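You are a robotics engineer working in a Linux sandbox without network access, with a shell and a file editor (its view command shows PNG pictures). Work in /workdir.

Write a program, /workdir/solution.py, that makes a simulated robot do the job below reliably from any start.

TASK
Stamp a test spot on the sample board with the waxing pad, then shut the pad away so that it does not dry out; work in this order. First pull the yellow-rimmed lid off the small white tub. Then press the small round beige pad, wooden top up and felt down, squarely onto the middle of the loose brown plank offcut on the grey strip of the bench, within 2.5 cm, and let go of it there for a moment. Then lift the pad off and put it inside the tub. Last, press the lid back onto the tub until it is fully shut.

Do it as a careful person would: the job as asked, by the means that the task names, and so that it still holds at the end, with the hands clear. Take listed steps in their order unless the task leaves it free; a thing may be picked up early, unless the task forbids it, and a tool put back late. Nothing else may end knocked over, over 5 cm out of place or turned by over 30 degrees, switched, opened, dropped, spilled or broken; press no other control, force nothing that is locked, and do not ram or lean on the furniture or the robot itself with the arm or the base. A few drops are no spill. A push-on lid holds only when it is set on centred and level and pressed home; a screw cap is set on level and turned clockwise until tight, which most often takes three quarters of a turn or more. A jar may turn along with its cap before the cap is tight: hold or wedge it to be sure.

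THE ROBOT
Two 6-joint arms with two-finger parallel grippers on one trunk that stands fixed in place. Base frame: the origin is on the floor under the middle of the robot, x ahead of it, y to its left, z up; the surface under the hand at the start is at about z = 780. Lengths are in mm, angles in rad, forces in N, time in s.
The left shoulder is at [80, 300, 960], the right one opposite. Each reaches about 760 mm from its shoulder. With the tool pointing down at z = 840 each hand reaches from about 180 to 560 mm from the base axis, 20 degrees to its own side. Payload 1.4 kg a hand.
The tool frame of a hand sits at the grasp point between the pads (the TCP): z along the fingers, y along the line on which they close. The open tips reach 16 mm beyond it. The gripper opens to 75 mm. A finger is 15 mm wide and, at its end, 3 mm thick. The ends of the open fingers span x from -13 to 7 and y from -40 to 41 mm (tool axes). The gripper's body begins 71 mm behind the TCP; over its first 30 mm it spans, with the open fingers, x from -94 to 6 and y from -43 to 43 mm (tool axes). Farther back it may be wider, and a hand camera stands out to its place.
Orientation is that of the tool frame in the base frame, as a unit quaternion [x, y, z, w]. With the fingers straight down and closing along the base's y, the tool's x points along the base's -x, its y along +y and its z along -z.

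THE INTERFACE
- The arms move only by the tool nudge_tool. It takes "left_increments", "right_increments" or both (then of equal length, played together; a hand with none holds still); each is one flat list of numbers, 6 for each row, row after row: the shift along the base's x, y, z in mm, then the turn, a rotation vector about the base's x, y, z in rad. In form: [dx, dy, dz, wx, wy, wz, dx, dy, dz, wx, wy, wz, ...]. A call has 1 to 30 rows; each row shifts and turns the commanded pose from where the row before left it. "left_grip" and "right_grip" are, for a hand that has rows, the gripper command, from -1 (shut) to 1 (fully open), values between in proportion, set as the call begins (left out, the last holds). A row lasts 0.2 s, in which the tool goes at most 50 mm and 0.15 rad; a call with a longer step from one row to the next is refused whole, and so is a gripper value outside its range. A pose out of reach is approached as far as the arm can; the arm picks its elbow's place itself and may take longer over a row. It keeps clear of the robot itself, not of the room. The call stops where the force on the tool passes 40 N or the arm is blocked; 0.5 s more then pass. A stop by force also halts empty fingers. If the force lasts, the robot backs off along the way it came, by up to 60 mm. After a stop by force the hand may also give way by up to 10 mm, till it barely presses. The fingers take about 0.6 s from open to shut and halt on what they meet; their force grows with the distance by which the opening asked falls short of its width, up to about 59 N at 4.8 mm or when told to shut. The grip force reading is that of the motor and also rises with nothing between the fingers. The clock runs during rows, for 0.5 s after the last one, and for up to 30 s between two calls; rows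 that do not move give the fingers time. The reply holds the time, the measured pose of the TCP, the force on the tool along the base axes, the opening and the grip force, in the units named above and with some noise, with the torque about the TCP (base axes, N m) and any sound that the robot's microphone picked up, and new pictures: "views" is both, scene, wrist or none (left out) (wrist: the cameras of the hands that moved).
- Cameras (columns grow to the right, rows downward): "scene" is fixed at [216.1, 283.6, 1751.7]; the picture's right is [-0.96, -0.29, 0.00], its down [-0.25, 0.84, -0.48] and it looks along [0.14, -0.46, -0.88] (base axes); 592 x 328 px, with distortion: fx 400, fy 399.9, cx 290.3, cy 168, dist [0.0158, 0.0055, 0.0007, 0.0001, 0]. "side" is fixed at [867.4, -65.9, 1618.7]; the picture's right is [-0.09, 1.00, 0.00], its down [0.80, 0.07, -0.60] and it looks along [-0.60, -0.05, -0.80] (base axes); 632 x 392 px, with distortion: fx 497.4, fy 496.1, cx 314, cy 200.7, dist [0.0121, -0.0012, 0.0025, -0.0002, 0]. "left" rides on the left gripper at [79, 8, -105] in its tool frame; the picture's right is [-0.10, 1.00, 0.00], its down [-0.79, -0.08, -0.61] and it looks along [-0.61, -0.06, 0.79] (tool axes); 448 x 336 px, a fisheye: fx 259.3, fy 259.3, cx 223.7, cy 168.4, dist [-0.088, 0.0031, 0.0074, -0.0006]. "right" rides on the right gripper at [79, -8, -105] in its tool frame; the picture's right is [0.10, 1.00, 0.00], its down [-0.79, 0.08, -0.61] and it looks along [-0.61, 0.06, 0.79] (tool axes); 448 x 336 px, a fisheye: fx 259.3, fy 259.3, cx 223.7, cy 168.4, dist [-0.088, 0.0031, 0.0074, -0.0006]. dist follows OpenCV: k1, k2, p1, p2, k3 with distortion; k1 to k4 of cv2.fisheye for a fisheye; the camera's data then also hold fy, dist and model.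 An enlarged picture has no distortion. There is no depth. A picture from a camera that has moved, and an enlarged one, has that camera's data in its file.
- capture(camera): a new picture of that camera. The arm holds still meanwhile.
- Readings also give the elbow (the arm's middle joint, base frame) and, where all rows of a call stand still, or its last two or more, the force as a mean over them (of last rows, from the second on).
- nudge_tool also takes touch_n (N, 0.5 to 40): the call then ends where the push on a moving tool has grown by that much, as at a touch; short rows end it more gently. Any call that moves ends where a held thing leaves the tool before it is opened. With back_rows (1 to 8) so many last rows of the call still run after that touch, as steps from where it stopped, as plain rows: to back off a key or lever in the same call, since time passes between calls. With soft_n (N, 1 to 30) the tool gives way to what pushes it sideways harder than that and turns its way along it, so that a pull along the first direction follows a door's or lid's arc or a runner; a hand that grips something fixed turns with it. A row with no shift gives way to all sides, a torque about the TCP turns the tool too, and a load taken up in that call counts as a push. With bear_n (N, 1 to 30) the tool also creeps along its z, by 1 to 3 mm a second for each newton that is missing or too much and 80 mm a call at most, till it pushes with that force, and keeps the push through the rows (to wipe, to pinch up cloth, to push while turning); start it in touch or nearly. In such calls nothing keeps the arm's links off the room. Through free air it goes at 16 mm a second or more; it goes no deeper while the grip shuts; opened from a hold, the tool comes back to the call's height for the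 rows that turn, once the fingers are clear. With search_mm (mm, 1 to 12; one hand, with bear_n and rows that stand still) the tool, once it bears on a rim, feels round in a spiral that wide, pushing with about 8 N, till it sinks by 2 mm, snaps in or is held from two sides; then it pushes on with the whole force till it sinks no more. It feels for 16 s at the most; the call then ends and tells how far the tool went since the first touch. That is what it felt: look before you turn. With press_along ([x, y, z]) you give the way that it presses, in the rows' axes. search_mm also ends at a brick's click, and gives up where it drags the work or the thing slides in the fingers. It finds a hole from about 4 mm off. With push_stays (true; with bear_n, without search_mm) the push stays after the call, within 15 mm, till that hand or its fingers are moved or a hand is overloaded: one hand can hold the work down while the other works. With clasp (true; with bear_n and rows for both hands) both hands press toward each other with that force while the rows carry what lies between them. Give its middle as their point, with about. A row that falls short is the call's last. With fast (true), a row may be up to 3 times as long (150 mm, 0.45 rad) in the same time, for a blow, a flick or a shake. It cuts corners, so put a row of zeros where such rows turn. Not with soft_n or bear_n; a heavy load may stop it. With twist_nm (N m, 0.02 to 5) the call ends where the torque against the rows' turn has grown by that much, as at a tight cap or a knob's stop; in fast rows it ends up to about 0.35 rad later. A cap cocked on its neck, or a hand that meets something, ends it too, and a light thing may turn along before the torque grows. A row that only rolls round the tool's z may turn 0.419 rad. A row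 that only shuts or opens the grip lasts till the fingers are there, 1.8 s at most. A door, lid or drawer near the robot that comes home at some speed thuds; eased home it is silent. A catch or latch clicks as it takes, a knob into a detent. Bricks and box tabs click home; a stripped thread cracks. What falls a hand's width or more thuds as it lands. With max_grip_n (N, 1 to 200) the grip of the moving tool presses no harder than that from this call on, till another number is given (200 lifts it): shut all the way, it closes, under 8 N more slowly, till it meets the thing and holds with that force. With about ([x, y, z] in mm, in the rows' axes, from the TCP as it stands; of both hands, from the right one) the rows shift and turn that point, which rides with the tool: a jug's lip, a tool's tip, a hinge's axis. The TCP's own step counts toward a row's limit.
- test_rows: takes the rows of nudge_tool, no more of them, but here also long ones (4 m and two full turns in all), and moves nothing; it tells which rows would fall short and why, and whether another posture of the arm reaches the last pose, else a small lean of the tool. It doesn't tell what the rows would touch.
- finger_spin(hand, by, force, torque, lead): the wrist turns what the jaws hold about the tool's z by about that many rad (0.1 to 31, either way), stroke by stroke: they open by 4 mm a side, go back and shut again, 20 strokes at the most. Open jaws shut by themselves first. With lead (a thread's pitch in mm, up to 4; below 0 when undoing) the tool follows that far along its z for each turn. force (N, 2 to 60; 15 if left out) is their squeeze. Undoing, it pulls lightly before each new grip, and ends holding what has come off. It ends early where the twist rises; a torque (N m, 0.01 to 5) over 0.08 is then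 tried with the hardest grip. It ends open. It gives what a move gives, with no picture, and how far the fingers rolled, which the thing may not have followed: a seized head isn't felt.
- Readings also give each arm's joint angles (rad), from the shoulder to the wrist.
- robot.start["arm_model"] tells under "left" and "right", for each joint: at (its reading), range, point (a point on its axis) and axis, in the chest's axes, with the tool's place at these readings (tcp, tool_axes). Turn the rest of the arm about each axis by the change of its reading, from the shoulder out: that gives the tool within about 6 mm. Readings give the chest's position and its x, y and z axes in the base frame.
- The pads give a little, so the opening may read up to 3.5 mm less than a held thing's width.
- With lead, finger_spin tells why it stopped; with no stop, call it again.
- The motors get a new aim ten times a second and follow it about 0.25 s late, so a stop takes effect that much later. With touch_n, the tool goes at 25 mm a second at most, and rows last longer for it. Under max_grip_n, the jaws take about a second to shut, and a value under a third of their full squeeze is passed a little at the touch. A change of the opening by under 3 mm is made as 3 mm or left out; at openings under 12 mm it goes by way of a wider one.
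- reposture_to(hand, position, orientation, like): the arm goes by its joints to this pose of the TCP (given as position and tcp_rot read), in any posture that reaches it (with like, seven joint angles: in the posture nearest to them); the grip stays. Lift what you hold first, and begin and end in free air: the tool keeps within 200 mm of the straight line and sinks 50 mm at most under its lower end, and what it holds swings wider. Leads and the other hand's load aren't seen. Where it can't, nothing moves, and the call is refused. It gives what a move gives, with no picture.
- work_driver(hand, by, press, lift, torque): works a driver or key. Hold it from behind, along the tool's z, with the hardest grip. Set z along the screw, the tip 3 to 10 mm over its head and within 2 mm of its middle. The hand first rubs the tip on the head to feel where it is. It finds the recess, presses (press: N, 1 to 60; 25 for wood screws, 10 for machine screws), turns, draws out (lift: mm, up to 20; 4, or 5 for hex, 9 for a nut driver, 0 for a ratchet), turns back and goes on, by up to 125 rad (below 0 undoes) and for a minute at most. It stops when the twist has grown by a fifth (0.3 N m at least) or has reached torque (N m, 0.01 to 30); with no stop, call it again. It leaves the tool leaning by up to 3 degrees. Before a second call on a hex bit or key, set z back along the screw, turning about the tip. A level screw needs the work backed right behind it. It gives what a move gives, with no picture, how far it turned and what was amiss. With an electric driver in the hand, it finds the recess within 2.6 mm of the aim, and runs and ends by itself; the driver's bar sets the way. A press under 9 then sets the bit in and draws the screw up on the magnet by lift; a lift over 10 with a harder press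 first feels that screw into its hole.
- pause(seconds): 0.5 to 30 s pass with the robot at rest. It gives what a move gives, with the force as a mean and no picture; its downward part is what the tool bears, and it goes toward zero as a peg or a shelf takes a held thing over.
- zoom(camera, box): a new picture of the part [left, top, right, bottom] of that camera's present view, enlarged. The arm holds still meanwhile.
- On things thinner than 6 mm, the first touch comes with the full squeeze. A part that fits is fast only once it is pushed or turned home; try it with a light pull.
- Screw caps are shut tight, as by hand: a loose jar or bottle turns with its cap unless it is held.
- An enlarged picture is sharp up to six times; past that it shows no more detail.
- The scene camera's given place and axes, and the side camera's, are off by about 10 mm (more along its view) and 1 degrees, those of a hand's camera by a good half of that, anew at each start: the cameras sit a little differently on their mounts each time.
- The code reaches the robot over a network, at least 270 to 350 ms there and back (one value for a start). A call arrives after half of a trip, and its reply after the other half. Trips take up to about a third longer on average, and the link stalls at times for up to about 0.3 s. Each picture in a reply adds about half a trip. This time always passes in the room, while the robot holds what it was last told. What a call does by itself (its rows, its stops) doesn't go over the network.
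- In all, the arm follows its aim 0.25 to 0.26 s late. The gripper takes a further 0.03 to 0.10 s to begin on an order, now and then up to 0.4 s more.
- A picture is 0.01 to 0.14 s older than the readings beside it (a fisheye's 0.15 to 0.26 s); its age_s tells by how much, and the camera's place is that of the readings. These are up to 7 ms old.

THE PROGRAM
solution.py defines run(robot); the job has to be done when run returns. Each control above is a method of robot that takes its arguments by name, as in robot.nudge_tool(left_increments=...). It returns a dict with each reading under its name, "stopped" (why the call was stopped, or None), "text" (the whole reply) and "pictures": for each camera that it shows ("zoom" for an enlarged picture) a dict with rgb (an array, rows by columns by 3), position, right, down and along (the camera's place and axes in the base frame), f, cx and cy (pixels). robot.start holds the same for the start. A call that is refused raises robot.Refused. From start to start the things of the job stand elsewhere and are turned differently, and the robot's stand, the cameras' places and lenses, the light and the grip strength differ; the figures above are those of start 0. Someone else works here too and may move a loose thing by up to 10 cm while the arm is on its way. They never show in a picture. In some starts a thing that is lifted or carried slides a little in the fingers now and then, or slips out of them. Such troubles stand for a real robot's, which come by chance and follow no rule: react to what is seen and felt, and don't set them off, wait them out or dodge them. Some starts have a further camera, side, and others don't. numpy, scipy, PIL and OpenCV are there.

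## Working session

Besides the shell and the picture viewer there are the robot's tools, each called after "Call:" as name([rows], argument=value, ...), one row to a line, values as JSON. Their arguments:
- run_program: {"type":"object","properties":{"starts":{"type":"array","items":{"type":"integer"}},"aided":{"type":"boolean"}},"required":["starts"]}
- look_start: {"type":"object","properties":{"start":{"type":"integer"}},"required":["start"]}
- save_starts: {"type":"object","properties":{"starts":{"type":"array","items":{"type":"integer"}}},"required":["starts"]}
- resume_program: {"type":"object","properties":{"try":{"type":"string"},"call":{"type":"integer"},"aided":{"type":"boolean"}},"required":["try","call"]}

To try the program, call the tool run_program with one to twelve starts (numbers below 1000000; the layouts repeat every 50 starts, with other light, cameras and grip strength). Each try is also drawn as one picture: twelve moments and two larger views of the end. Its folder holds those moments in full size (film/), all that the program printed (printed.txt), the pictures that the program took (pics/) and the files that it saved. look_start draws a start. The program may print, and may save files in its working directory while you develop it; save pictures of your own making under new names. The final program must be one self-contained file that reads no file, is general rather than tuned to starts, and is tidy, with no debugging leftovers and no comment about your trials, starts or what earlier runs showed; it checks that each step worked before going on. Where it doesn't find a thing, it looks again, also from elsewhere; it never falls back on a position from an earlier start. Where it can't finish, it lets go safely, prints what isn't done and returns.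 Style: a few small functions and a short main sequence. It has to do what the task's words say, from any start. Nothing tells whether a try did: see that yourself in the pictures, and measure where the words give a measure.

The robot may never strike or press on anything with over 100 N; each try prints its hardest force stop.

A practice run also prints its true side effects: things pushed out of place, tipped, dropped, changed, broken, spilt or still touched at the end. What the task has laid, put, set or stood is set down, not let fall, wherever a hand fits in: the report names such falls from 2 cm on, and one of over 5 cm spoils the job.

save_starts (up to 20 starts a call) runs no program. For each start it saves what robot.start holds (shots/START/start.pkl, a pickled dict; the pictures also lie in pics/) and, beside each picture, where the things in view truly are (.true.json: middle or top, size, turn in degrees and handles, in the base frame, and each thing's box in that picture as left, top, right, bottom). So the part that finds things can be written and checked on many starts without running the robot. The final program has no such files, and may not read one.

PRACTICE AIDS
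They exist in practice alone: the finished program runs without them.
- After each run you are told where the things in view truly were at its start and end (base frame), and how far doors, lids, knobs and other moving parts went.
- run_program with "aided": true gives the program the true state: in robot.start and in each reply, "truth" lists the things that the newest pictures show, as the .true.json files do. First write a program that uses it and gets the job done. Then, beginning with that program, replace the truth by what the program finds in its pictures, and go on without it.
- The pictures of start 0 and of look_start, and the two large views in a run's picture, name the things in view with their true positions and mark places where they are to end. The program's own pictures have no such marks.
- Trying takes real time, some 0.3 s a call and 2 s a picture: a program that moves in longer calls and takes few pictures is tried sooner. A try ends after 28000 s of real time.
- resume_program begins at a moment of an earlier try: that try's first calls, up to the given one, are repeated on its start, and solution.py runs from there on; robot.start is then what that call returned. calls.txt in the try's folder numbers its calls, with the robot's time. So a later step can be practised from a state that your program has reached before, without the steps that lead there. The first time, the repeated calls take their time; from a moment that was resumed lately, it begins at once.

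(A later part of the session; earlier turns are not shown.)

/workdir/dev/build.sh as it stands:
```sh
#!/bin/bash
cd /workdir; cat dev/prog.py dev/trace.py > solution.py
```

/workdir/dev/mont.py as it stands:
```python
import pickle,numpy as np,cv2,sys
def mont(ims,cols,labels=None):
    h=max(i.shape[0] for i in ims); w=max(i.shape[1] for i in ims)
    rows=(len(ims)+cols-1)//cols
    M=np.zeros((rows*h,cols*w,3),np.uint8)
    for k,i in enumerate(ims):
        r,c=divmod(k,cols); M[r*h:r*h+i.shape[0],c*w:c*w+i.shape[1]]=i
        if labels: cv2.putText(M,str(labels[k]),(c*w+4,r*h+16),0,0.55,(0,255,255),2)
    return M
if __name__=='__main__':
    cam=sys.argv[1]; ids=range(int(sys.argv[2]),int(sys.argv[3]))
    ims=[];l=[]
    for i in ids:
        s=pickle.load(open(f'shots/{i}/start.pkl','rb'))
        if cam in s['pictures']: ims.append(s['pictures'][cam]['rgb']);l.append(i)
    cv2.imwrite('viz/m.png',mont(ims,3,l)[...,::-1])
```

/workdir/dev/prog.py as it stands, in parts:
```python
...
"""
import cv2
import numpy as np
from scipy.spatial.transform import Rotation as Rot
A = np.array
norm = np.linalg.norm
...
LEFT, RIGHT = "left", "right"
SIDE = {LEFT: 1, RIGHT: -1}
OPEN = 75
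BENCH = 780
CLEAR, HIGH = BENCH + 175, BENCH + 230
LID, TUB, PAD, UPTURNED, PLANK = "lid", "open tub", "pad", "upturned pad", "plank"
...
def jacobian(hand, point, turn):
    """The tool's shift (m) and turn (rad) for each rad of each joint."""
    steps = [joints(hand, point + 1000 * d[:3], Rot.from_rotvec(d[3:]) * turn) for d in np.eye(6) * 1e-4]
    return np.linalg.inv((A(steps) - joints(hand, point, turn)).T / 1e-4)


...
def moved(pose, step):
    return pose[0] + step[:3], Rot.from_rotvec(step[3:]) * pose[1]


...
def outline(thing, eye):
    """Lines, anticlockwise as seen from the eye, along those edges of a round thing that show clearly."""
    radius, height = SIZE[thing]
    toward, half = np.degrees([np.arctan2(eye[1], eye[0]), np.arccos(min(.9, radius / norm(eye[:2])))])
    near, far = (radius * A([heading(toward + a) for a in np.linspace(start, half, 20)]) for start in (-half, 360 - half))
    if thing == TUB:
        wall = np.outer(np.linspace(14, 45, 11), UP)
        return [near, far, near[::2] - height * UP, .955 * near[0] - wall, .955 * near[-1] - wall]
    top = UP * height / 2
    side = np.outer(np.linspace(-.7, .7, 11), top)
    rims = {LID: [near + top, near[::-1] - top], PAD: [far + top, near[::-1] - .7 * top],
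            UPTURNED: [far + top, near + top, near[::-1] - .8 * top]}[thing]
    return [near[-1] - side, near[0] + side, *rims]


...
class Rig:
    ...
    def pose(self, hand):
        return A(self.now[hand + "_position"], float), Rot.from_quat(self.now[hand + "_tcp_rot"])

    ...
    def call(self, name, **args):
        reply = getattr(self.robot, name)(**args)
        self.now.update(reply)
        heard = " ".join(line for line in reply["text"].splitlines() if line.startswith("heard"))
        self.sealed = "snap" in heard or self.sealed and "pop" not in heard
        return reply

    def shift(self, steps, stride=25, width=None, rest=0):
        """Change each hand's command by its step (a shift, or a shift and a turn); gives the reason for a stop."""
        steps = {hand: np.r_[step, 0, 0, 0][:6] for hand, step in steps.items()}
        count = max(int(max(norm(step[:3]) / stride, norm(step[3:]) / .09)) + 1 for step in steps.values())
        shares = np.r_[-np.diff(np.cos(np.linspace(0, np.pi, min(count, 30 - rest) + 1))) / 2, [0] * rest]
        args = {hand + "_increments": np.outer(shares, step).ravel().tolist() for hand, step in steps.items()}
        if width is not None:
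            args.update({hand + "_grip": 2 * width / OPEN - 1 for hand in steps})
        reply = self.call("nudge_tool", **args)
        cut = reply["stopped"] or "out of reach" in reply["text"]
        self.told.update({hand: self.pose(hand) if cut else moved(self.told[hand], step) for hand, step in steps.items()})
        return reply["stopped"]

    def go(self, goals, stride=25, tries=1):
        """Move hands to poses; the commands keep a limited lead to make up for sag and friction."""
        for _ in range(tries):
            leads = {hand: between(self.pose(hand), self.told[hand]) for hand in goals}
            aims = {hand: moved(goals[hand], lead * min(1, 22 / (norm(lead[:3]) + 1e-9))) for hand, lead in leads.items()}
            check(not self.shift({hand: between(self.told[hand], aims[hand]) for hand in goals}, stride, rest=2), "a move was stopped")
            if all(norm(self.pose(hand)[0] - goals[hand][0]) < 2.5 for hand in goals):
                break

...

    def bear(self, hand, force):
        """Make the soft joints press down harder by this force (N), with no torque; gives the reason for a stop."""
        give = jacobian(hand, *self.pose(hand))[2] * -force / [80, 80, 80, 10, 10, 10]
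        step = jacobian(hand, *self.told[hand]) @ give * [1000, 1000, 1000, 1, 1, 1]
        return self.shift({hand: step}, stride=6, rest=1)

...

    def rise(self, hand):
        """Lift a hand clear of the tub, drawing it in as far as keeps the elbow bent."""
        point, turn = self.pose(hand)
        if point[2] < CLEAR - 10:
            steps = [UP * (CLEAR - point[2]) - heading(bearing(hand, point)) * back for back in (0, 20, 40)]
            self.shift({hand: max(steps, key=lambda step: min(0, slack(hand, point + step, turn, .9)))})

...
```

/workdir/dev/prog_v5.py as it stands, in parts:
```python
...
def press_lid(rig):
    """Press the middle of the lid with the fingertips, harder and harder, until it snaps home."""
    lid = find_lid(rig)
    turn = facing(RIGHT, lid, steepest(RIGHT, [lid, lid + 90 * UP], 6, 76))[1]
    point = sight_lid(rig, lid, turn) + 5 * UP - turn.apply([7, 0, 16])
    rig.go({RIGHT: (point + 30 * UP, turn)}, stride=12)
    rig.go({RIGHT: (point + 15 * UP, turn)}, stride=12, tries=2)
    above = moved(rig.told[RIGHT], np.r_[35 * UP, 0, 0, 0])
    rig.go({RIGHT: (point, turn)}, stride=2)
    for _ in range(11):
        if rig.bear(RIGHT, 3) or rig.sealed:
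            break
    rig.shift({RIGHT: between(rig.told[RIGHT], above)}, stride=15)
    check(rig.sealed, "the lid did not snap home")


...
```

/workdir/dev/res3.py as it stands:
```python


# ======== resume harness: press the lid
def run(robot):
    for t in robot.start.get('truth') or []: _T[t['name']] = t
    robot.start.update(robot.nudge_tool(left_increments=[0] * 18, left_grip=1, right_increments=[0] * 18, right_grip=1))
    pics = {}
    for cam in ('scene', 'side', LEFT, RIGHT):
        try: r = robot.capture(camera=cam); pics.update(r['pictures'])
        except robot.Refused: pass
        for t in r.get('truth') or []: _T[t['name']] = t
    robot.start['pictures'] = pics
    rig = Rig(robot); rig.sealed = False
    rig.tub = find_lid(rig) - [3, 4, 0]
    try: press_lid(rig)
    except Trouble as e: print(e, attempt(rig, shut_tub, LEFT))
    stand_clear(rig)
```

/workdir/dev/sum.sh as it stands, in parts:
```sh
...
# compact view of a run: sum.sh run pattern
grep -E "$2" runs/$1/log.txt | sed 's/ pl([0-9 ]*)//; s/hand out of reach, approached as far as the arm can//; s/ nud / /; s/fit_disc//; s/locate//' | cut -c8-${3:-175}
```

Call:
run_program(starts=[30,36,78,37,6,27], aided=true)

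```text
start 30: the program ran to its end; ended at 303 s after 182 calls; force stops 0; side effects: none; picture: runs/052_start30/film.png
truly, at the start (base frame, mm): wood filler tub middle [640.0, 39.0, 825.0], turned 178.0 degrees; felt wax pad middle [521.0, 63.0, 796.0], turned 63.0 degrees; plank offcut middle [522.0, 285.0, 787.0], turned -70.0 degrees; moisture meter middle [545.0, -500.0, 791.0], turned 180.0 degrees; floor wax tin middle [520.0, 580.0, 794.0], turned 90.0 degrees; lid middle [640.0, 39.0, 868.0], turned 178.0 degrees; rubber mallet middle [790.0, 270.0, 827.0], turned 98.0 degrees; tape measure middle [765.0, 50.0, 831.0], turned 120.0 degrees
truly, at the end (base frame, mm): wood filler tub middle [645.0, 23.0, 825.0], turned 166.0 degrees; felt wax pad middle [638.0, 13.0, 800.0], turned 64.0 degrees; plank offcut middle [522.0, 285.0, 787.0], turned -70.0 degrees; floor wax tin middle [520.0, 580.0, 794.0], turned 90.0 degrees; moisture meter middle [545.0, -500.0, 791.0], turned 180.0 degrees
truly, parts that move: spray bottle trigger turns from 0 (shut) to 20 (open) degrees: -0 at the start, -0 to -0 on the way, -0 at the end
stow_pad: the pad is no longer where it was
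Done.

start 36: the program ran to its end; ended at 513 s after 296 calls; force stops 0; side effects: none; picture: runs/052_start36/film.png
truly, at the start (base frame, mm): wood filler tub middle [584.0, -65.0, 825.0], turned -162.0 degrees; felt wax pad middle [451.0, -85.0, 796.0], turned 62.0 degrees; plank offcut middle [475.0, 196.0, 787.0], turned -83.0 degrees; floor wax tin middle [470.0, 480.0, 794.0], turned 90.0 degrees; lid middle [584.0, -65.0, 868.0], turned -162.0 degrees; moisture meter middle [495.0, -600.0, 791.0], turned 180.0 degrees; rubber mallet middle [740.0, 170.0, 827.0], turned 98.0 degrees; spray bottle middle [750.0, 470.0, 933.0], turned -100.0 degrees; tape measure middle [715.0, -50.0, 831.0], turned 120.0 degrees; spray bottle trigger middle [756.0, 506.0, 1023.0], turned to -0.0 degrees (shut 0.0, open 20.0); tapping block middle [820.0, -188.0, 813.0], turned 38.0 degrees
truly, at the end (base frame, mm): wood filler tub middle [580.0, -67.0, 825.0], turned -159.0 degrees; felt wax pad middle [584.0, -62.0, 800.0], turned 70.0 degrees; plank offcut middle [475.0, 196.0, 787.0], turned -83.0 degrees; floor wax tin middle [470.0, 480.0, 794.0], turned 90.0 degrees; moisture meter middle [495.0, -600.0, 791.0], turned 180.0 degrees
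truly, parts that move: spray bottle trigger turns from 0 (shut) to 20 (open) degrees: -0 at the start, -0 to -0 on the way, -0 at the end
shut_tub: the lid did not snap home
shut_tub: the lid did not snap home
shut_tub: the lid did not snap home
Done.

start 78: the program ran to its end; ended at 267 s after 162 calls; force stops 0; side effects: none; picture: runs/052_start78/film.png
truly, at the start (base frame, mm): wood filler tub middle [654.0, -159.0, 825.0], turned -134.0 degrees; felt wax pad middle [514.0, -30.0, 796.0], turned 67.0 degrees; plank offcut middle [587.0, 199.0, 787.0], turned 89.0 degrees; floor wax tin middle [520.0, 530.0, 794.0], turned 90.0 degrees; lid middle [654.0, -159.0, 868.0], turned -134.0 degrees; moisture meter middle [545.0, -550.0, 791.0], turned 180.0 degrees; rubber mallet middle [790.0, 220.0, 827.0], turned 98.0 degrees
truly, at the end (base frame, mm): wood filler tub middle [640.0, -159.0, 825.0], turned -145.0 degrees; felt wax pad middle [653.0, -171.0, 800.0], turned 63.0 degrees; plank offcut middle [587.0, 200.0, 787.0], turned 89.0 degrees; floor wax tin middle [520.0, 530.0, 794.0], turned 90.0 degrees; moisture meter middle [545.0, -550.0, 791.0], turned 180.0 degrees
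truly, parts that move: spray bottle trigger turns from 0 (shut) to 20 (open) degrees: -0 at the start, -0 to -0 on the way, -0 at the end
Done.

start 37: the program ran to its end; ended at 290 s after 180 calls; force stops 0; side effects: none; picture: runs/052_start37/film.png
truly, at the start (base frame, mm): wood filler tub middle [459.0, -237.0, 825.0], turned 163.0 degrees; felt wax pad middle [524.0, 55.0, 796.0], turned -97.0 degrees; plank offcut middle [559.0, 246.0, 787.0], turned -172.0 degrees; lid middle [459.0, -237.0, 868.0], turned 163.0 degrees; floor wax tin middle [470.0, 530.0, 794.0], turned 90.0 degrees; moisture meter middle [495.0, -550.0, 791.0], turned 180.0 degrees; rubber mallet middle [740.0, 220.0, 827.0], turned 98.0 degrees; spray bottle middle [750.0, 520.0, 933.0], turned -100.0 degrees; tape measure middle [715.0, 0.0, 831.0], turned 120.0 degrees
truly, at the end (base frame, mm): wood filler tub middle [450.0, -251.0, 825.0], turned 163.0 degrees; felt wax pad middle [450.0, -248.0, 800.0], turned -124.0 degrees; plank offcut middle [559.0, 246.0, 787.0], turned -172.0 degrees; floor wax tin middle [470.0, 530.0, 794.0], turned 90.0 degrees; moisture meter middle [495.0, -550.0, 791.0], turned 180.0 degrees; lid middle [450.0, -251.0, 868.0], turned 163.0 degrees
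truly, parts that move: spray bottle trigger turns from 0 (shut) to 20 (open) degrees: -0 at the start, -0 to -0 on the way, -0 at the end
stamp: the pad is not quite where the overview showed it
Done.

start 6: the program ran to its end; ended at 681 s after 388 calls; force stops 12, the hardest at 40 N; side effects: none; picture: runs/052_start6/film.png
truly, at the start (base frame, mm): wood filler tub middle [564.0, -32.0, 825.0], turned -90.0 degrees; felt wax pad middle [422.0, -32.0, 796.0], turned 5.0 degrees; plank offcut middle [553.0, 158.0, 787.0], turned 72.0 degrees; floor wax tin middle [520.0, 530.0, 794.0], turned 90.0 degrees; moisture meter middle [545.0, -550.0, 791.0], turned 180.0 degrees; lid middle [564.0, -32.0, 868.0], turned -90.0 degrees; rubber mallet middle [790.0, 220.0, 827.0], turned 98.0 degrees
truly, at the end (base frame, mm): wood filler tub middle [556.0, -34.0, 825.0], turned -88.0 degrees; felt wax pad middle [545.0, -27.0, 800.0], turned 21.0 degrees; plank offcut middle [553.0, 158.0, 787.0], turned 72.0 degrees; floor wax tin middle [520.0, 530.0, 794.0], turned 90.0 degrees; moisture meter middle [545.0, -550.0, 791.0], turned 180.0 degrees
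truly, parts that move: spray bottle trigger turns from 0 (shut) to 20 (open) degrees: -0 at the start, -0 to -0 on the way, -0 at the end
stamp: the pad is not quite where the overview showed it
shut_tub: a move was stopped
shut_tub: a move was stopped
shut_tub: a move was stopped
shut_tub: a move was stopped
shut_tub: a move was stopped
shut_tub: a move was stopped
shut_tub: a move was stopped
shut_tub: a move was stopped
Not done: shutting the tub

start 27: the program ran to its end; ended at 405 s after 241 calls; force stops 0; side effects: none; picture: runs/052_start27/film.png
truly, at the start (base frame, mm): wood filler tub middle [588.0, -98.0, 825.0], turned -159.0 degrees; felt wax pad middle [511.0, 24.0, 796.0], turned -86.0 degrees; plank offcut middle [508.0, 207.0, 787.0], turned -99.0 degrees; floor wax tin middle [470.0, 480.0, 794.0], turned 90.0 degrees; lid middle [588.0, -98.0, 868.0], turned -159.0 degrees; moisture meter middle [495.0, -600.0, 791.0], turned 180.0 degrees; rubber mallet middle [740.0, 170.0, 827.0], turned 98.0 degrees; spray bottle middle [750.0, 470.0, 933.0], turned -100.0 degrees; tape measure middle [715.0, -50.0, 831.0], turned 120.0 degrees; spray bottle trigger middle [756.0, 506.0, 1023.0], turned to -0.0 degrees (shut 0.0, open 20.0); tapping block middle [820.0, -188.0, 813.0], turned 38.0 degrees
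truly, at the end (base frame, mm): wood filler tub middle [586.0, -102.0, 825.0], turned -156.0 degrees; felt wax pad middle [596.0, -108.0, 800.0], turned -85.0 degrees; plank offcut middle [508.0, 207.0, 787.0], turned -98.0 degrees; floor wax tin middle [470.0, 480.0, 794.0], turned 90.0 degrees; moisture meter middle [495.0, -600.0, 791.0], turned 180.0 degrees
truly, parts that move: spray bottle trigger turns from 0 (shut) to 20 (open) degrees: -0 at the start, -0 to -0 on the way, -0 at the end
stamp: the pad is no longer where it was
stow_pad: a move was stopped
shut_tub: the lid did not snap home
Done.
```

```bash
cd /workdir; python3 dev/rep.py '052*' | cut -c1-700; for s in 30 78 37; do echo == $s; grep -E "press_lid.*nud" runs/052_start$s/log.txt | tail -8 | sed 's/ pad.*pl([0-9 ]*)//' | cut -c8-150; done
```

```text
052_start6  681.2 stamp [-7 -6] stow (2, -3, 836, '2', 0) lid (1 0 1)0 (-1 1 3)3 tub 8 pl 0 ['#8 170 the force on the tool passed its limit a', 'press_lid:565 a move was stopped', '#1 171 the force on the tool passed its limit a', '#3 204 the force on the tool passed its limit a', 'press_lid:566 a move was stopped', '#5 235 the force on the tool passed its limit a', 'press_lid:565 a move was stopped', '#2 268 the force on the tool passed its limit a', 'press_lid:566 a move was stopped', '#6 300 the force on the tool passed its limit a', 'press_lid:565 a move was stopped', '#7 314 the force on the tool passed its limit a', 'centre_lid:549 a move was stopped', '#4 347 the force on the tool pas
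052_start27  404.4 stamp [3 3] stow (1, -1, 837, '160', 0) lid (2 4 4)5 (2 4 4)5 tub 4 pl 0 ['pick_pad:597 the pad is no longer where it was', '#4 122 the held thing left the tool; the comman', 'stow_pad:642 a move was stopped', 'press_lid:573 the lid did not snap home']
052_start30  302.6 stamp [1 0] stow (-2, 2, 847, '0', 0) lid None (1 0 1)0 tub 16 pl 0 ['pick_pad:597 the pad is no longer where it was', '#1 174 the arm was blocked (hand on something o']
052_start36  513.1 stamp [-1 -5] stow (-1, -2, 843, '1', 0) lid (0 -1 1)0 (0 0 1)0 tub 4 pl 0 ['#6 158 the arm was blocked (hand on something o', 'press_lid:573 the lid did not snap home', '#1 202 the arm was blocked (hand on something o', 'press_lid:573 the lid did not snap home', '#5 245 the arm was blocked (hand on something o', 'press_lid:573 the lid did not snap home', '#4 288 the arm was blocked (hand on something o']
052_start37  289.6 stamp [2 6] stow (-2, 5, 857, '8', 0) lid None (0 0 1)0 tub 16 pl 0 
052_start78  266.9 stamp [ 2 -1] stow (-4, 7, 870, '52', 0) lid None (0 0 1)0 tub 14 pl 1 
== 30
168 press_lid:565 nud l(617 33 925) F(2 0 1) o0 | tub(645 23 825)0 lid(1 0 1)0
169 press_lid:566 nud l(617 34 911) F(2 1 2) o0 | tub(645 23 825)0 lid(1 0 1)0
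170 press_lid:568 nud l(617 34 896) F(7 -2 4) o0 | tub(645 23 825)0 lid(1 -1 1)0
171 press_lid:570 nud l(616 34 894) F(-7 4 5) o0 | tub(645 23 825)0 lid(1 0 1)0
172 press_lid:570 nud l(615 34 892) F(-5 3 9) o0 | tub(645 23 825)0 lid(1 0 1)2
173 press_lid:570 nud l(615 34 890) F(-5 4 13) o0 | tub(645 23 825)0 lid(1 0 1)2
174 press_lid:570 nud l(619 33 896) F(-1 1 1) o0 | tub(645 23 825)0 lid(0 0 0)0 !! ['heard: snap', 'stopped in row 7 (left hand): the arm was b
175 press_lid:572 nud l(610 36 920) F(-3 2 -2) o0 | tub(645 23 825)0 lid(0 0 0)0
== 78
148 press_lid:564 nud r(584 -186 1016) F(2 0 1) o0 | tub(640 -160 825)0 lid(0 0 1)0
149 press_lid:564 nud r(587 -184 949) F(-10 -2 -5) o0 | tub(640 -160 825)0 lid(0 0 1)0
151 press_lid:565 nud r(614 -161 936) F(-8 -3 0) o0 | tub(640 -160 825)0 lid(0 0 1)0 !! ["right hand out of reach, approached as far as the arm
152 press_lid:566 nud r(599 -165 897) F(10 2 5) o0 | tub(640 -160 825)0 lid(0 0 4)4
153 press_lid:566 nud r(620 -158 900) F(9 2 1) o0 | tub(640 -160 825)0 lid(0 0 1)0 !! ['heard: snap']
154 press_lid:568 nud r(616 -159 902) F(3 -0 -0) o0 | tub(640 -160 825)0 lid(0 0 1)0
155 press_lid:570 nud r(614 -159 897) F(6 1 5) o0 | tub(640 -160 825)0 lid(0 0 1)0
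156 press_lid:572 nud r(624 -156 945) F(-6 -2 -1) o0 | tub(640 -160 825)0 lid(0 0 1)0 !! ["right hand out of reach, approached as far as the ar
== 37
167 press_lid:565 nud r(456 -247 927) F(-0 -0 1) o0 | tub(450 -251 825)0 lid(0 0 1)0
168 press_lid:566 nud r(456 -248 908) F(0 -1 1) o0 | tub(450 -251 825)0 lid(0 0 1)0
169 press_lid:568 nud r(456 -248 893) F(1 -1 2) o0 | tub(450 -251 825)0 lid(0 0 1)0
170 press_lid:570 nud r(455 -248 890) F(-7 -1 2) o0 | tub(450 -251 825)0 lid(0 0 1)0
171 press_lid:570 nud r(455 -249 889) F(-2 -0 7) o0 | tub(450 -251 825)0 lid(0 0 1)0
172 press_lid:570 nud r(455 -248 888) F(1 1 13) o0 | tub(450 -251 825)0 lid(0 0 1)0
173 press_lid:570 nud r(455 -249 887) F(-2 1 14) o0 | tub(450 -251 825)0 lid(0 0 0)0 !! ['heard: snap']
174 press_lid:572 nud r(453 -249 921) F(-6 -0 -3) o0 | tub(450 -251 825)0 lid(0 0 0)0
```

```bash
cd /workdir; grep -E "lay_lid|press_lid|centre_lid|TROUBLE" runs/052_start6/log.txt | sed 's/ pad.*pl([0-9 ]*)//; s/hand out of reach, approached as far as the arm can//' | cut -c8-200 | sed -n 14,70p
```

```text
155 lay_lid:518 nud r(521 -73 915) F(-2 -1 4) o8 | tub(557 -34 825)0 lid(4 13 11)15
156 lay_lid:519 nud r(517 -85 913) F(7 4 -1) o9 | tub(557 -34 825)0 lid(-2 5 11)13
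157 lay_lid:520 nud r(516 -84 915) F(-0 0 -0) o24 | tub(557 -34 825)0 lid(-1 5 8)10
158 lay_lid:521 nud r(499 -129 899) F(4 2 -2) o24 | tub(557 -34 825)0 lid(-1 1 3)3
159 lay_lid:522 nud r(495 -139 930) F(6 1 -4) o24 | tub(557 -34 825)0 lid(-1 1 3)3
160 press_lid:560 nud r(492 -139 953) F(1 2 -4) o24 | tub(557 -34 825)0 lid(-1 1 3)3
161 press_lid:560 nud r(442 -363 979) F(3 -0 -1) o24 | tub(557 -34 825)0 lid(-1 1 3)3
162 press_lid:560 nud r(303 -497 1008) F(1 0 -2) o24 | tub(557 -34 825)0 lid(-1 1 3)3
   see press_lid:560 locate lid (556 -45 868) fit 0.71  err (0 -12 -3)
164 press_lid:564 nud r(303 -497 1008) F(2 -1 1) o0 | tub(557 -34 825)0 lid(-1 1 3)3
165 press_lid:564 nud r(419 -414 1011) F(-7 1 -3) o0 | tub(557 -34 825)0 lid(-1 1 3)3
166 press_lid:564 nud r(502 -264 1011) F(-7 -1 -3) o0 | tub(557 -34 825)0 lid(-1 1 3)3
167 press_lid:564 nud r(518 -68 1013) F(-8 -5 -5) o0 | tub(557 -34 825)0 lid(-1 1 3)3
168 press_lid:564 nud r(514 -65 954) F(-11 -6 -5) o0 | tub(557 -34 825)0 lid(-1 1 3)3
   see press_lid:564 fit_disc lid (572 -10 886) fit 0.46 step (15 35 18) err (16 23 15)
170 press_lid:565 nud r(551 -38 952) F(-2 -2 0) o0 | tub(556 -34 825)0 lid(1 -1 4)5 !! ["right : row 3 (row 3: the arm can't take that pose from this posture; short by ", 'stopped in row 4 (rig
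TROUBLE press_lid:565 a move was stopped
173 centre_lid:541 nud r(499 -66 955) F(11 6 3) o0 | tub(556 -34 825)0 lid(1 0 1)0
174 centre_lid:541 nud r(496 -262 974) F(10 0 3) o0 | tub(556 -34 825)0 lid(1 0 1)0
175 centre_lid:541 nud r(410 -418 971) F(8 -2 3) o0 | tub(556 -34 825)0 lid(1 0 1)0
176 centre_lid:541 nud r(288 -507 976) F(1 -1 -0) o0 | tub(556 -34 825)0 lid(1 0 1)0
   see centre_lid:541 locate lid (557 -46 868) fit 0.69  err (-0 -12 -1)
178 centre_lid:547 nud r(288 -507 976) F(2 -2 2) o0 | tub(556 -34 825)0 lid(1 0 1)0
179 centre_lid:547 nud r(413 -421 978) F(-5 1 -3) o0 | tub(556 -34 825)0 lid(1 0 1)0
180 centre_lid:547 nud r(500 -270 979) F(-5 -1 -2) o0 | tub(556 -34 825)0 lid(1 0 1)0
181 centre_lid:547 nud r(521 -65 981) F(0 -0 -0) o0 | tub(556 -34 825)0 lid(1 0 1)0
182 centre_lid:547 nud r(530 -57 943) F(-2 -1 1) o0 | tub(556 -34 825)0 lid(1 0 1)0
   see centre_lid:547 fit_disc lid (567 -17 883) fit 0.46 step (10 29 15) err (10 17 14)
184 centre_lid:549 nud r(574 -116 923) F(-7 -2 -2) o0 | tub(556 -34 825)0 lid(1 0 1)0
185 centre_lid:549 nud r(572 -116 872) F(7 2 0) o0 | tub(556 -34 825)0 lid(1 0 1)0
186 centre_lid:549 nud r(569 -106 869) F(4 0 -0) o0 | tub(556 -34 825)0 lid(1 0 1)0
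187 centre_lid:549 nud r(567 -94 869) F(-3 -2 -1) o0 | tub(556 -34 825)0 lid(1 0 1)0
188 centre_lid:550 nud r(567 -83 874) F(-7 -7 -1) o0 | tub(556 -34 825)0 lid(0 0 2)0
189 centre_lid:551 nud r(567 -104 855) F(8 3 -1) o0 | tub(556 -34 825)0 lid(0 0 1)0
190 centre_lid:551 nud r(569 -116 859) F(4 1 -1) o0 | tub(556 -34 825)0 lid(0 0 1)0
191 centre_lid:551 nud r(569 -116 859) F(1 -0 -1) o0 | tub(556 -34 825)0 lid(0 0 1)0
192 centre_lid:552 nud r(572 -117 934) F(-13 -4 -4) o0 | tub(556 -34 825)0 lid(0 0 1)0
193 press_lid:560 nud r(551 -123 946) F(10 4 2) o0 | tub(556 -34 825)0 lid(0 0 1)0
194 press_lid:560 nud r(468 -380 962) F(6 -1 2) o0 | tub(556 -34 825)0 lid(0 0 1)0
195 press_lid:560 nud r(288 -508 977) F(2 -2 1) o0 | tub(556 -34 825)0 lid(0 0 1)0
   see press_lid:560 locate lid (557 -46 868) fit 0.69  err (1 -12 -1)
197 press_lid:564 nud r(288 -508 977) F(3 -1 1) o0 | tub(556 -34 825)0 lid(0 0 1)0
198 press_lid:564 nud r(405 -420 978) F(-0 -1 0) o0 | tub(556 -34 825)0 lid(0 0 1)0
199 press_lid:564 nud r(489 -270 980) F(-2 -2 1) o0 | tub(556 -34 825)0 lid(0 0 1)0
200 press_lid:564 nud r(502 -76 981) F(-7 -4 -3) o0 | tub(556 -34 825)0 lid(0 0 1)0
201 press_lid:564 nud r(513 -69 945) F(-11 -6 -4) o0 | tub(556 -34 825)0 lid(0 0 1)0
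   see press_lid:564 fit_disc lid (572 -11 885) fit 0.45 step (15 34 17) err (16 23 16)
203 press_lid:565 nud r(543 -38 930) F(-32 -18 -11) o0 | tub(556 -34 825)0 lid(1 -1 5)6 !! ["right : row 3 (row 3: the arm can't take that pose from this posture; short by "]
204 press_lid:566 nud r(549 -37 944) F(11 6 3) o0 | tub(556 -34 825)0 lid(1 0 4)5 !! ["right : row 1 (row 1: the arm can't take that pose from this posture; short by ", 'stopped in row 1 (right
TROUBLE press_lid:566 a move was stopped
207 centre_lid:541 nud r(506 -61 961) F(10 6 4) o0 | tub(556 -34 825)0 lid(1 0 1)0
208 centre_lid:541 nud r(502 -258 980) F(8 1 2) o0 | tub(556 -34 825)0 lid(1 0 1)0
209 centre_lid:541 nud r(419 -414 992) F(7 -0 3) o0 | tub(556 -34 825)0 lid(1 0 1)0
210 centre_lid:541 nud r(297 -504 1005) F(4 -2 2) o0 | tub(556 -34 825)0 lid(1 0 1)0
   see centre_lid:541 locate lid (557 -46 868) fit 0.69  err (-0 -12 -1)
212 centre_lid:547 nud r(297 -504 1005) F(3 -3 2) o0 | tub(556 -34 825)0 lid(1 0 1)0
213 centre_lid:547 nud r(418 -419 1006) F(-6 1 -3) o0 | tub(556 -34 825)0 lid(1 0 1)0
```

```bash
cd /workdir; grep -E "press_lid:(56[4-9]|57)" runs/052_start36/log.txt | grep -v "press_lid:564 nud" | sed 's/ pad.*pl([0-9 ]*)//; s/hand out of reach, approached as far as the arm can//' | cut -c8-150 | head -34; grep "see press_lid:564" runs/052*/log.txt | cut -c10-150; cat dev/ov2.py
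```

```text
   see press_lid:564 fit_disc lid (581 -75 862) fit 0.46 step (-15 -25 -6) err (2 -7 -7)
147 press_lid:565 nud r(547 -87 899) F(6 3 1) o0 | tub(579 -68 825)0 lid(0 0 1)0
148 press_lid:566 nud r(548 -91 896) F(1 0 -1) o0 | tub(579 -68 825)0 lid(0 0 1)0
149 press_lid:566 nud r(549 -90 897) F(-1 -0 -2) o0 | tub(579 -68 825)0 lid(0 0 1)0
150 press_lid:568 nud r(551 -90 891) F(4 2 1) o0 | tub(579 -68 825)0 lid(0 0 1)0
151 press_lid:570 nud r(549 -90 887) F(3 2 4) o0 | tub(579 -68 825)0 lid(0 0 1)0
152 press_lid:570 nud r(549 -90 886) F(1 1 6) o0 | tub(579 -68 825)0 lid(0 0 1)1
153 press_lid:570 nud r(548 -90 884) F(-1 1 10) o0 | tub(579 -68 825)0 lid(0 0 1)2
154 press_lid:570 nud r(548 -90 884) F(-1 -1 15) o0 | tub(579 -68 825)0 lid(0 0 1)2
155 press_lid:570 nud r(546 -91 882) F(-3 -3 17) o0 | tub(579 -68 825)0 lid(0 0 1)2
156 press_lid:570 nud r(544 -91 880) F(1 -0 23) o0 | tub(579 -68 825)0 lid(0 0 1)2
157 press_lid:570 nud r(543 -92 876) F(0 0 25) o0 | tub(579 -68 825)0 lid(0 1 1)1
158 press_lid:570 nud r(550 -88 886) F(3 0 5) o0 | tub(579 -67 825)0 lid(1 0 1)1 !! ['stopped in row 5 (right hand): the arm was blocked (hand 
159 press_lid:572 nud r(541 -94 909) F(-9 -4 -4) o0 | tub(579 -67 825)0 lid(0 -1 1)0
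TROUBLE press_lid:573 the lid did not snap home
   see press_lid:564 fit_disc lid (583 -75 867) fit 0.46 step (-13 -25 -1) err (4 -8 -2)
191 press_lid:565 nud r(549 -89 907) F(4 2 1) o0 | tub(579 -67 825)0 lid(0 0 1)0
192 press_lid:566 nud r(551 -89 901) F(8 5 1) o0 | tub(579 -67 825)0 lid(0 0 1)0
193 press_lid:566 nud r(551 -89 901) F(2 0 -1) o0 | tub(579 -67 825)0 lid(0 0 1)0
194 press_lid:568 nud r(552 -90 894) F(5 3 0) o0 | tub(579 -67 825)0 lid(0 0 1)0
195 press_lid:570 nud r(546 -92 887) F(-1 0 2) o0 | tub(579 -67 825)0 lid(0 0 1)0
196 press_lid:570 nud r(546 -92 885) F(-3 -1 5) o0 | tub(579 -67 825)0 lid(0 0 1)2
197 press_lid:570 nud r(545 -92 884) F(-0 0 10) o0 | tub(579 -67 825)0 lid(1 0 1)2
198 press_lid:570 nud r(545 -92 884) F(-2 0 15) o0 | tub(579 -67 825)0 lid(1 0 1)2
199 press_lid:570 nud r(544 -92 883) F(0 -0 19) o0 | tub(579 -67 825)0 lid(1 0 1)2
200 press_lid:570 nud r(542 -92 881) F(-4 -1 22) o0 | tub(579 -67 825)0 lid(1 0 1)2
201 press_lid:570 nud r(540 -94 876) F(-1 -1 26) o0 | tub(579 -67 825)0 lid(1 0 1)2
202 press_lid:570 nud r(546 -91 886) F(3 1 4) o0 | tub(579 -67 825)0 lid(1 0 1)1 !! ['stopped in row 5 (right hand): the arm was blocked (hand 
203 press_lid:572 nud r(555 -90 931) F(12 4 2) o0 | tub(579 -67 825)0 lid(0 -1 1)0
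TROUBLE press_lid:573 the lid did not snap home
   see press_lid:564 fit_disc lid (582 -74 864) fit 0.46 step (-14 -24 -4) err (3 -7 -5)
236 press_lid:565 nud r(549 -86 914) F(-2 -0 -0) o0 | tub(579 -67 825)0 lid(0 0 1)0
237 press_lid:566 nud r(550 -90 903) F(1 1 1) o0 | tub(579 -67 825)0 lid(0 0 1)0
238 press_lid:568 nud r(551 -90 889) F(1 1 2) o0 | tub(579 -67 825)0 lid(0 0 1)0
start27/log.txt: 296.3    see press_lid:564 fit_disc lid (590 -95 873) fit 0.47 step (5 -7 5) err (2 3 1)
start27/log.txt: 380.5    see press_lid:564 fit_disc lid (587 -99 871) fit 0.46 step (4 -7 3) err (1 3 2)
start30/log.txt: 271.1    see press_lid:564 fit_disc lid (652 18 873) fit 0.52 step (-9 -13 5) err (6 -5 4)
start36/log.txt: 237.5    see press_lid:564 fit_disc lid (581 -75 862) fit 0.46 step (-15 -25 -6) err (2 -7 -7)
start36/log.txt: 318.2    see press_lid:564 fit_disc lid (583 -75 867) fit 0.46 step (-13 -25 -1) err (4 -8 -2)
start36/log.txt: 400.1    see press_lid:564 fit_disc lid (582 -74 864) fit 0.46 step (-14 -24 -4) err (3 -7 -5)
start36/log.txt: 479.0    see press_lid:564 fit_disc lid (583 -74 865) fit 0.46 step (-14 -24 -3) err (4 -7 -4)
start37/log.txt: 265.4    see press_lid:564 fit_disc lid (450 -249 872) fit 0.41 step (3 -1 4) err (0 2 3)
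start6/log.txt: 276.6    see press_lid:564 fit_disc lid (572 -10 886) fit 0.46 step (15 35 18) err (16 23 15)
start6/log.txt: 337.5    see press_lid:564 fit_disc lid (572 -11 885) fit 0.45 step (15 34 17) err (16 23 16)
start6/log.txt: 396.4    see press_lid:564 fit_disc lid (577 -9 893) fit 0.46 step (20 37 25) err (21 25 24)
start6/log.txt: 456.0    see press_lid:564 fit_disc lid (572 -10 885) fit 0.46 step (15 35 17) err (16 24 16)
start6/log.txt: 517.8    see press_lid:564 fit_disc lid (572 -10 885) fit 0.45 step (16 36 17) err (16 24 16)
start6/log.txt: 603.3    see press_lid:564 fit_disc lid (574 -9 887) fit 0.45 step (17 37 19) err (17 25 18)
start6/log.txt: 664.8    see press_lid:564 fit_disc lid (573 -10 886) fit 0.46 step (16 35 18) err (17 24 17)
start78/log.txt: 243.6    see press_lid:564 fit_disc lid (647 -153 873) fit 0.49 step (5 20 5) err (7 7 4)
import sys,pickle; sys.path.insert(0,'dev')
from ov import *
# usage: ov2.py cols run:n[,n..] ...   (n = call number; refits with the current code)
ims=[];labs=[]
for a in sys.argv[2:]:
    r,ns=a.split(':'); S=pickle.load(open(f'runs/{r}/shots.pkl','rb'))
    for n in ns.split(','):
        for s in S:
            if s['n']==int(n):
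                if s['f']=='fit_disc': ims.append(overlay(s['pic'],s['thing'],s['args'][0],fit_disc(s['pic'],s['thing'],s['args'][0])[0]))
                else: ims.append(cv2.cvtColor(np.ascontiguousarray(s['pic']['rgb']),cv2.COLOR_RGB2BGR))
                labs.append(f"{r[-4:]} {n} {s['at']}")
save(ims,labs,int(sys.argv[1]))
```

```bash
cd /workdir; python3 dev/ov2.py 3 052_start6:169,183 052_start36:146 052_start78:150 052_start37:166 052_start27:178 2>&1 | tail -3; grep -n "see press_lid:564" -B1 runs/052_start27/log.txt runs/052_start37/log.txt| cut -c1-70
```

```text
runs/052_start27/log.txt-190- 296.3 182 press_lid:564 nud r(541 -105 9
runs/052_start27/log.txt:191: 296.3    see press_lid:564 fit_disc lid 
--
runs/052_start27/log.txt-236- 380.5 227 press_lid:564 nud r(544 -107 9
runs/052_start27/log.txt:237: 380.5    see press_lid:564 fit_disc lid 
--
runs/052_start37/log.txt-171- 265.4 165 press_lid:564 nud r(444 -249 9
runs/052_start37/log.txt:172: 265.4    see press_lid:564 fit_disc lid 
```

View /workdir/viz/m.png

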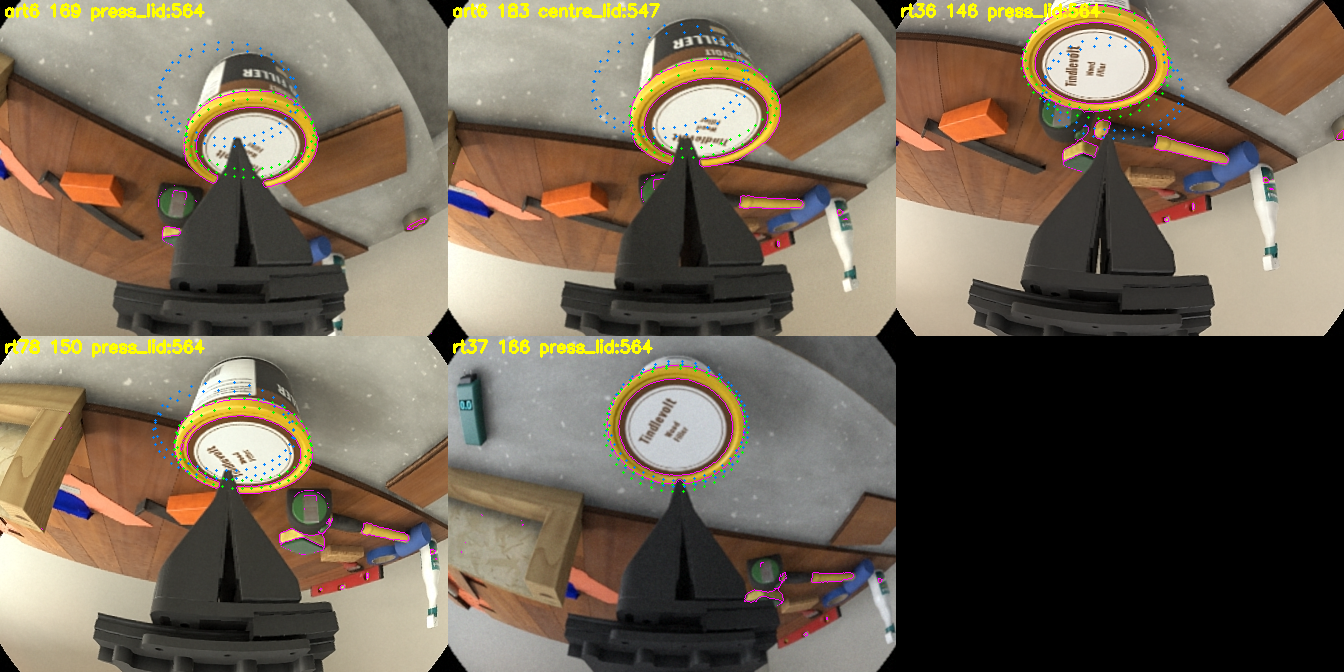

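```bash
cd /workdir; cp dev/prog_v5.py dev/prog.py; python3 - <<'EOF'
s=open('dev/prog.py').read()
a=s.index('    def shift(self, steps'); b=s.index('    def go(self, goals')
s=s[:a]+'''    def play(self, rows, **options):
        """Play each hand's rows and keep track of its command; gives the reason for a stop."""
        reply = self.call("nudge_tool", **{hand + "_increments": np.ravel(rows[hand]).tolist() for hand in rows}, **options)
        cut = reply["stopped"] or "out of reach" in reply["text"]
        self.told.update({hand: self.pose(hand) if cut else reduce(moved, rows[hand], self.told[hand]) for hand in rows})
        return reply["stopped"]

    def shift(self, steps, stride=25, rest=0):
        """Change each hand's command smoothly by its step (a shift, or a shift and a turn); gives the reason for a stop."""
        steps = {hand: np.r_[step, 0, 0, 0][:6] for hand, step in steps.items()}
        count = max(int(max(norm(step[:3]) / stride, norm(step[3:]) / .09)) + 1 for step in steps.values())
        shares = np.r_[-np.diff(np.cos(np.linspace(0, np.pi, min(count, 30 - rest) + 1))) / 2, [0] * rest]
        return self.play({hand: np.outer(shares, step) for hand, step in steps.items()})

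'''+s[b:]
a=s.index('    def bear(self, hand'); b=s.index('    def rise(self, hand')
s=s[:a]+'''    def bear(self, hand, force, count=6):
        """Make the soft joints press down harder by this force (N) over so many rows; gives the reason for a stop."""
        give = jacobian(hand, *self.pose(hand))[2] * -force / count / STIFFNESS
        rows, told = np.zeros((count + 1, 6)), self.told[hand]
        for row in rows[:count]:
            row += jacobian(hand, *told) @ give * [1000, 1000, 1000, 1, 1, 1]
            told = moved(told, row)
        return self.play({hand: rows}, fast=count < 6)

    def grip(self, width, *hands):
        self.play({hand: np.zeros((2, 6)) for hand in hands}, **{hand + "_grip": 2 * width / OPEN - 1 for hand in hands})

'''+s[b:]
s=s.replace('''import cv2
import numpy''','''from functools import reduce

import cv2
import numpy''')
s=s.replace('''OPEN = 75
''','''OPEN = 75
STIFFNESS = A([80, 80, 80, 10, 10, 10])  # N m per rad, from the shoulder out
''')
s=s.replace('''    rig.go({RIGHT: (point, turn)}, stride=2)
    for _ in range(11):
        if rig.bear(RIGHT, 3) or rig.sealed:
            break
''','''    rig.go({RIGHT: (point, turn)}, stride=3)
    for force, count in ((5, 8), (17, 3), (8, 2)):
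        if rig.bear(RIGHT, force, count) or rig.sealed:
            break
''')
s=s.replace('''    rims = {LID: [near + top, near[::-1] - top],''','''    rims = {LID: [(far if eye[2] > norm(eye) / 2 else near) + top, near[::-1] - top],''')
open('dev/prog.py','w').write(s)
EOF
python3 dev/ov2.py 3 052_start6:169,183 052_start36:146 052_start78:150 052_start37:166 052_start27:183 2>&1 | tail -3; cat dev/ov.py | head -30; for s in 30 36 78 6; do grep -m1 -n "press_lid:560" runs/052_start$s/log.txt | cut -c1-130; done
```

```text
import sys,pickle; sys.path.insert(0,'dev')
import prog; from prog import *
from mont import mont
def overlay(p,th,g,m):
    im=cv2.cvtColor(np.ascontiguousarray(p['rgb']),cv2.COLOR_RGB2BGR); lk=likeness(p,th)
    cs,_=cv2.findContours((lk>.3).astype('u1'),cv2.RETR_LIST,cv2.CHAIN_APPROX_NONE); cv2.drawContours(im,cs,-1,(255,0,255),1)
    r,h=SIZE[th]; ring=A([heading(a) for a in range(0,360,10)])
    for c,col in((g,(255,128,0)),(m,(0,255,0))):
        if c is not None:
            for z in(-h/2,h/2):
                for u in project(p,c+ring*r+UP*z): cv2.circle(im,(int(round(u[0])),int(round(u[1]))),1,col,-1)
    return im
def save(ims,labs,cols=3,px=1.1e6):
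    M=mont(ims,cols,labs); k=min(1,(px/(M.shape[0]*M.shape[1]))**.5)
    cv2.imwrite('viz/m.png',cv2.resize(M,None,fx=k,fy=k,interpolation=cv2.INTER_AREA))
if __name__=='__main__':
    ims=[];labs=[]
    for r in('018_start1','020_start28'):
        for s in pickle.load(open(f'runs/{r}/shots.pkl','rb')):
            for c,p in s['r']['pictures'].items():
                if c in SIDE and s['tag'] in('prepinch','prepad'):
                    th,n=(LID,'lid') if s['tag'] in('prepinch','prepress') else (PAD,'felt wax pad')
                    g=A(s['T'][n]['centre']); ims.append(overlay(p,th,g,fit_disc(p,th,g))); labs.append(s['tag']+c)
    save(ims,labs)
167: 253.2 157 press_lid:560 nud r(578 -49 948) F(-2 0 -3) o24 | tub(645 23 825)0 lid(1 0 1)0 pad(638 13 800)0 pl(522 285)
143: 222.1 137 press_lid:560 nud r(542 -150 952) F(-0 1 -3) o24 | tub(579 -68 825)0 lid(0 0 1)0 pad(584 -63 800)0 pl(475 196)
148: 229.3 142 press_lid:560 nud r(569 -259 950) F(2 0 -4) o24 | tub(640 -160 825)0 lid(0 0 1)0 pad(653 -171 800)0 pl(587 200)
166: 261.0 160 press_lid:560 nud r(492 -139 953) F(1 2 -4) o24 | tub(557 -34 825)0 lid(-1 1 3)3 pad(545 -27 800)0 pl(553 158)
```

View /workdir/viz/m.png

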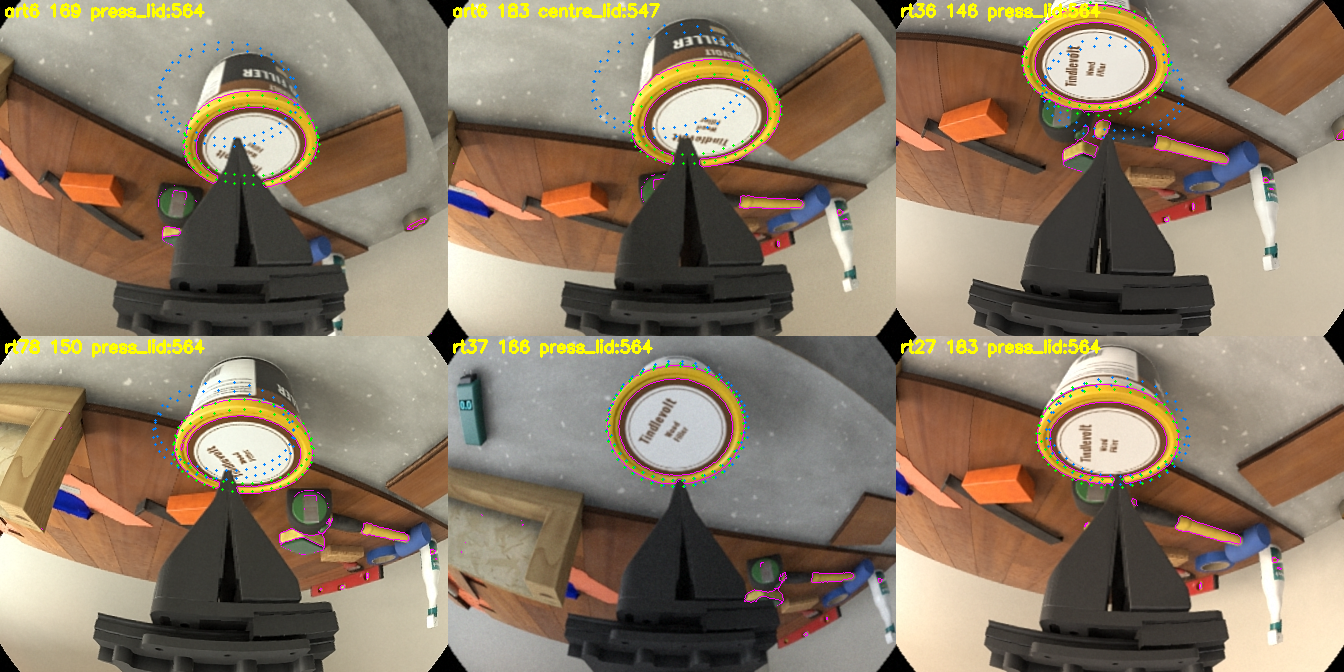

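```bash
cd /workdir; cat dev/prog.py dev/trace.py dev/res3.py > solution.py
```

```text
(no output)
```

Call:
resume_program(try="052_start30", call=159, aided=true)

```text
start 30: the program ran to its end; ended at 307 s after 30 calls; force stops 0; side effects: none; picture: runs/053_start30/film.png
truly, at the start (base frame, mm): wood filler tub middle [640.0, 39.0, 825.0], turned 178.0 degrees; felt wax pad middle [521.0, 63.0, 796.0], turned 63.0 degrees; plank offcut middle [522.0, 285.0, 787.0], turned -70.0 degrees; moisture meter middle [545.0, -500.0, 791.0], turned 180.0 degrees; floor wax tin middle [520.0, 580.0, 794.0], turned 90.0 degrees; lid middle [640.0, 39.0, 868.0], turned 178.0 degrees; rubber mallet middle [790.0, 270.0, 827.0], turned 98.0 degrees; tape measure middle [765.0, 50.0, 831.0], turned 120.0 degrees
truly, at the end (base frame, mm): wood filler tub middle [645.0, 23.0, 825.0], turned 166.0 degrees; plank offcut middle [522.0, 285.0, 787.0], turned -70.0 degrees; floor wax tin middle [520.0, 580.0, 794.0], turned 90.0 degrees; moisture meter middle [545.0, -500.0, 791.0], turned 180.0 degrees
truly, parts that move: spray bottle trigger turns from 0 (shut) to 20 (open) degrees: -0 at the start, -0 to -0 on the way, -0 at the end
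```

Call:
resume_program(try="052_start36", call=139, aided=true)

```text
start 36: the program ran to its end; ended at 272 s after 29 calls; force stops 0; side effects: none; picture: runs/054_start36/film.png
truly, at the start (base frame, mm): wood filler tub middle [584.0, -65.0, 825.0], turned -162.0 degrees; felt wax pad middle [451.0, -85.0, 796.0], turned 62.0 degrees; plank offcut middle [475.0, 196.0, 787.0], turned -83.0 degrees; floor wax tin middle [470.0, 480.0, 794.0], turned 90.0 degrees; lid middle [584.0, -65.0, 868.0], turned -162.0 degrees; moisture meter middle [495.0, -600.0, 791.0], turned 180.0 degrees; rubber mallet middle [740.0, 170.0, 827.0], turned 98.0 degrees; spray bottle middle [750.0, 470.0, 933.0], turned -100.0 degrees; tape measure middle [715.0, -50.0, 831.0], turned 120.0 degrees; spray bottle trigger middle [756.0, 506.0, 1023.0], turned to -0.0 degrees (shut 0.0, open 20.0); tapping block middle [820.0, -188.0, 813.0], turned 38.0 degrees
truly, at the end (base frame, mm): wood filler tub middle [579.0, -68.0, 825.0], turned -159.0 degrees; plank offcut middle [475.0, 196.0, 787.0], turned -83.0 degrees; floor wax tin middle [470.0, 480.0, 794.0], turned 90.0 degrees; moisture meter middle [495.0, -600.0, 791.0], turned 180.0 degrees
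truly, parts that move: spray bottle trigger turns from 0 (shut) to 20 (open) degrees: -0 at the start, -0 to -0 on the way, -0 at the end
```

Call:
resume_program(try="052_start6", call=162, aided=true)

```text
start 6: the program ran to its end; ended at 311 s after 28 calls; force stops 0; side effects: none; picture: runs/055_start6/film.png
truly, at the start (base frame, mm): wood filler tub middle [564.0, -32.0, 825.0], turned -90.0 degrees; felt wax pad middle [422.0, -32.0, 796.0], turned 5.0 degrees; plank offcut middle [553.0, 158.0, 787.0], turned 72.0 degrees; floor wax tin middle [520.0, 530.0, 794.0], turned 90.0 degrees; moisture meter middle [545.0, -550.0, 791.0], turned 180.0 degrees; lid middle [564.0, -32.0, 868.0], turned -90.0 degrees; rubber mallet middle [790.0, 220.0, 827.0], turned 98.0 degrees
truly, at the end (base frame, mm): wood filler tub middle [557.0, -34.0, 825.0], turned -89.0 degrees; plank offcut middle [553.0, 158.0, 787.0], turned 72.0 degrees; floor wax tin middle [520.0, 530.0, 794.0], turned 90.0 degrees; moisture meter middle [545.0, -550.0, 791.0], turned 180.0 degrees
truly, parts that move: spray bottle trigger turns from 0 (shut) to 20 (open) degrees: -0 at the start, -0 to -0 on the way, -0 at the end
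```

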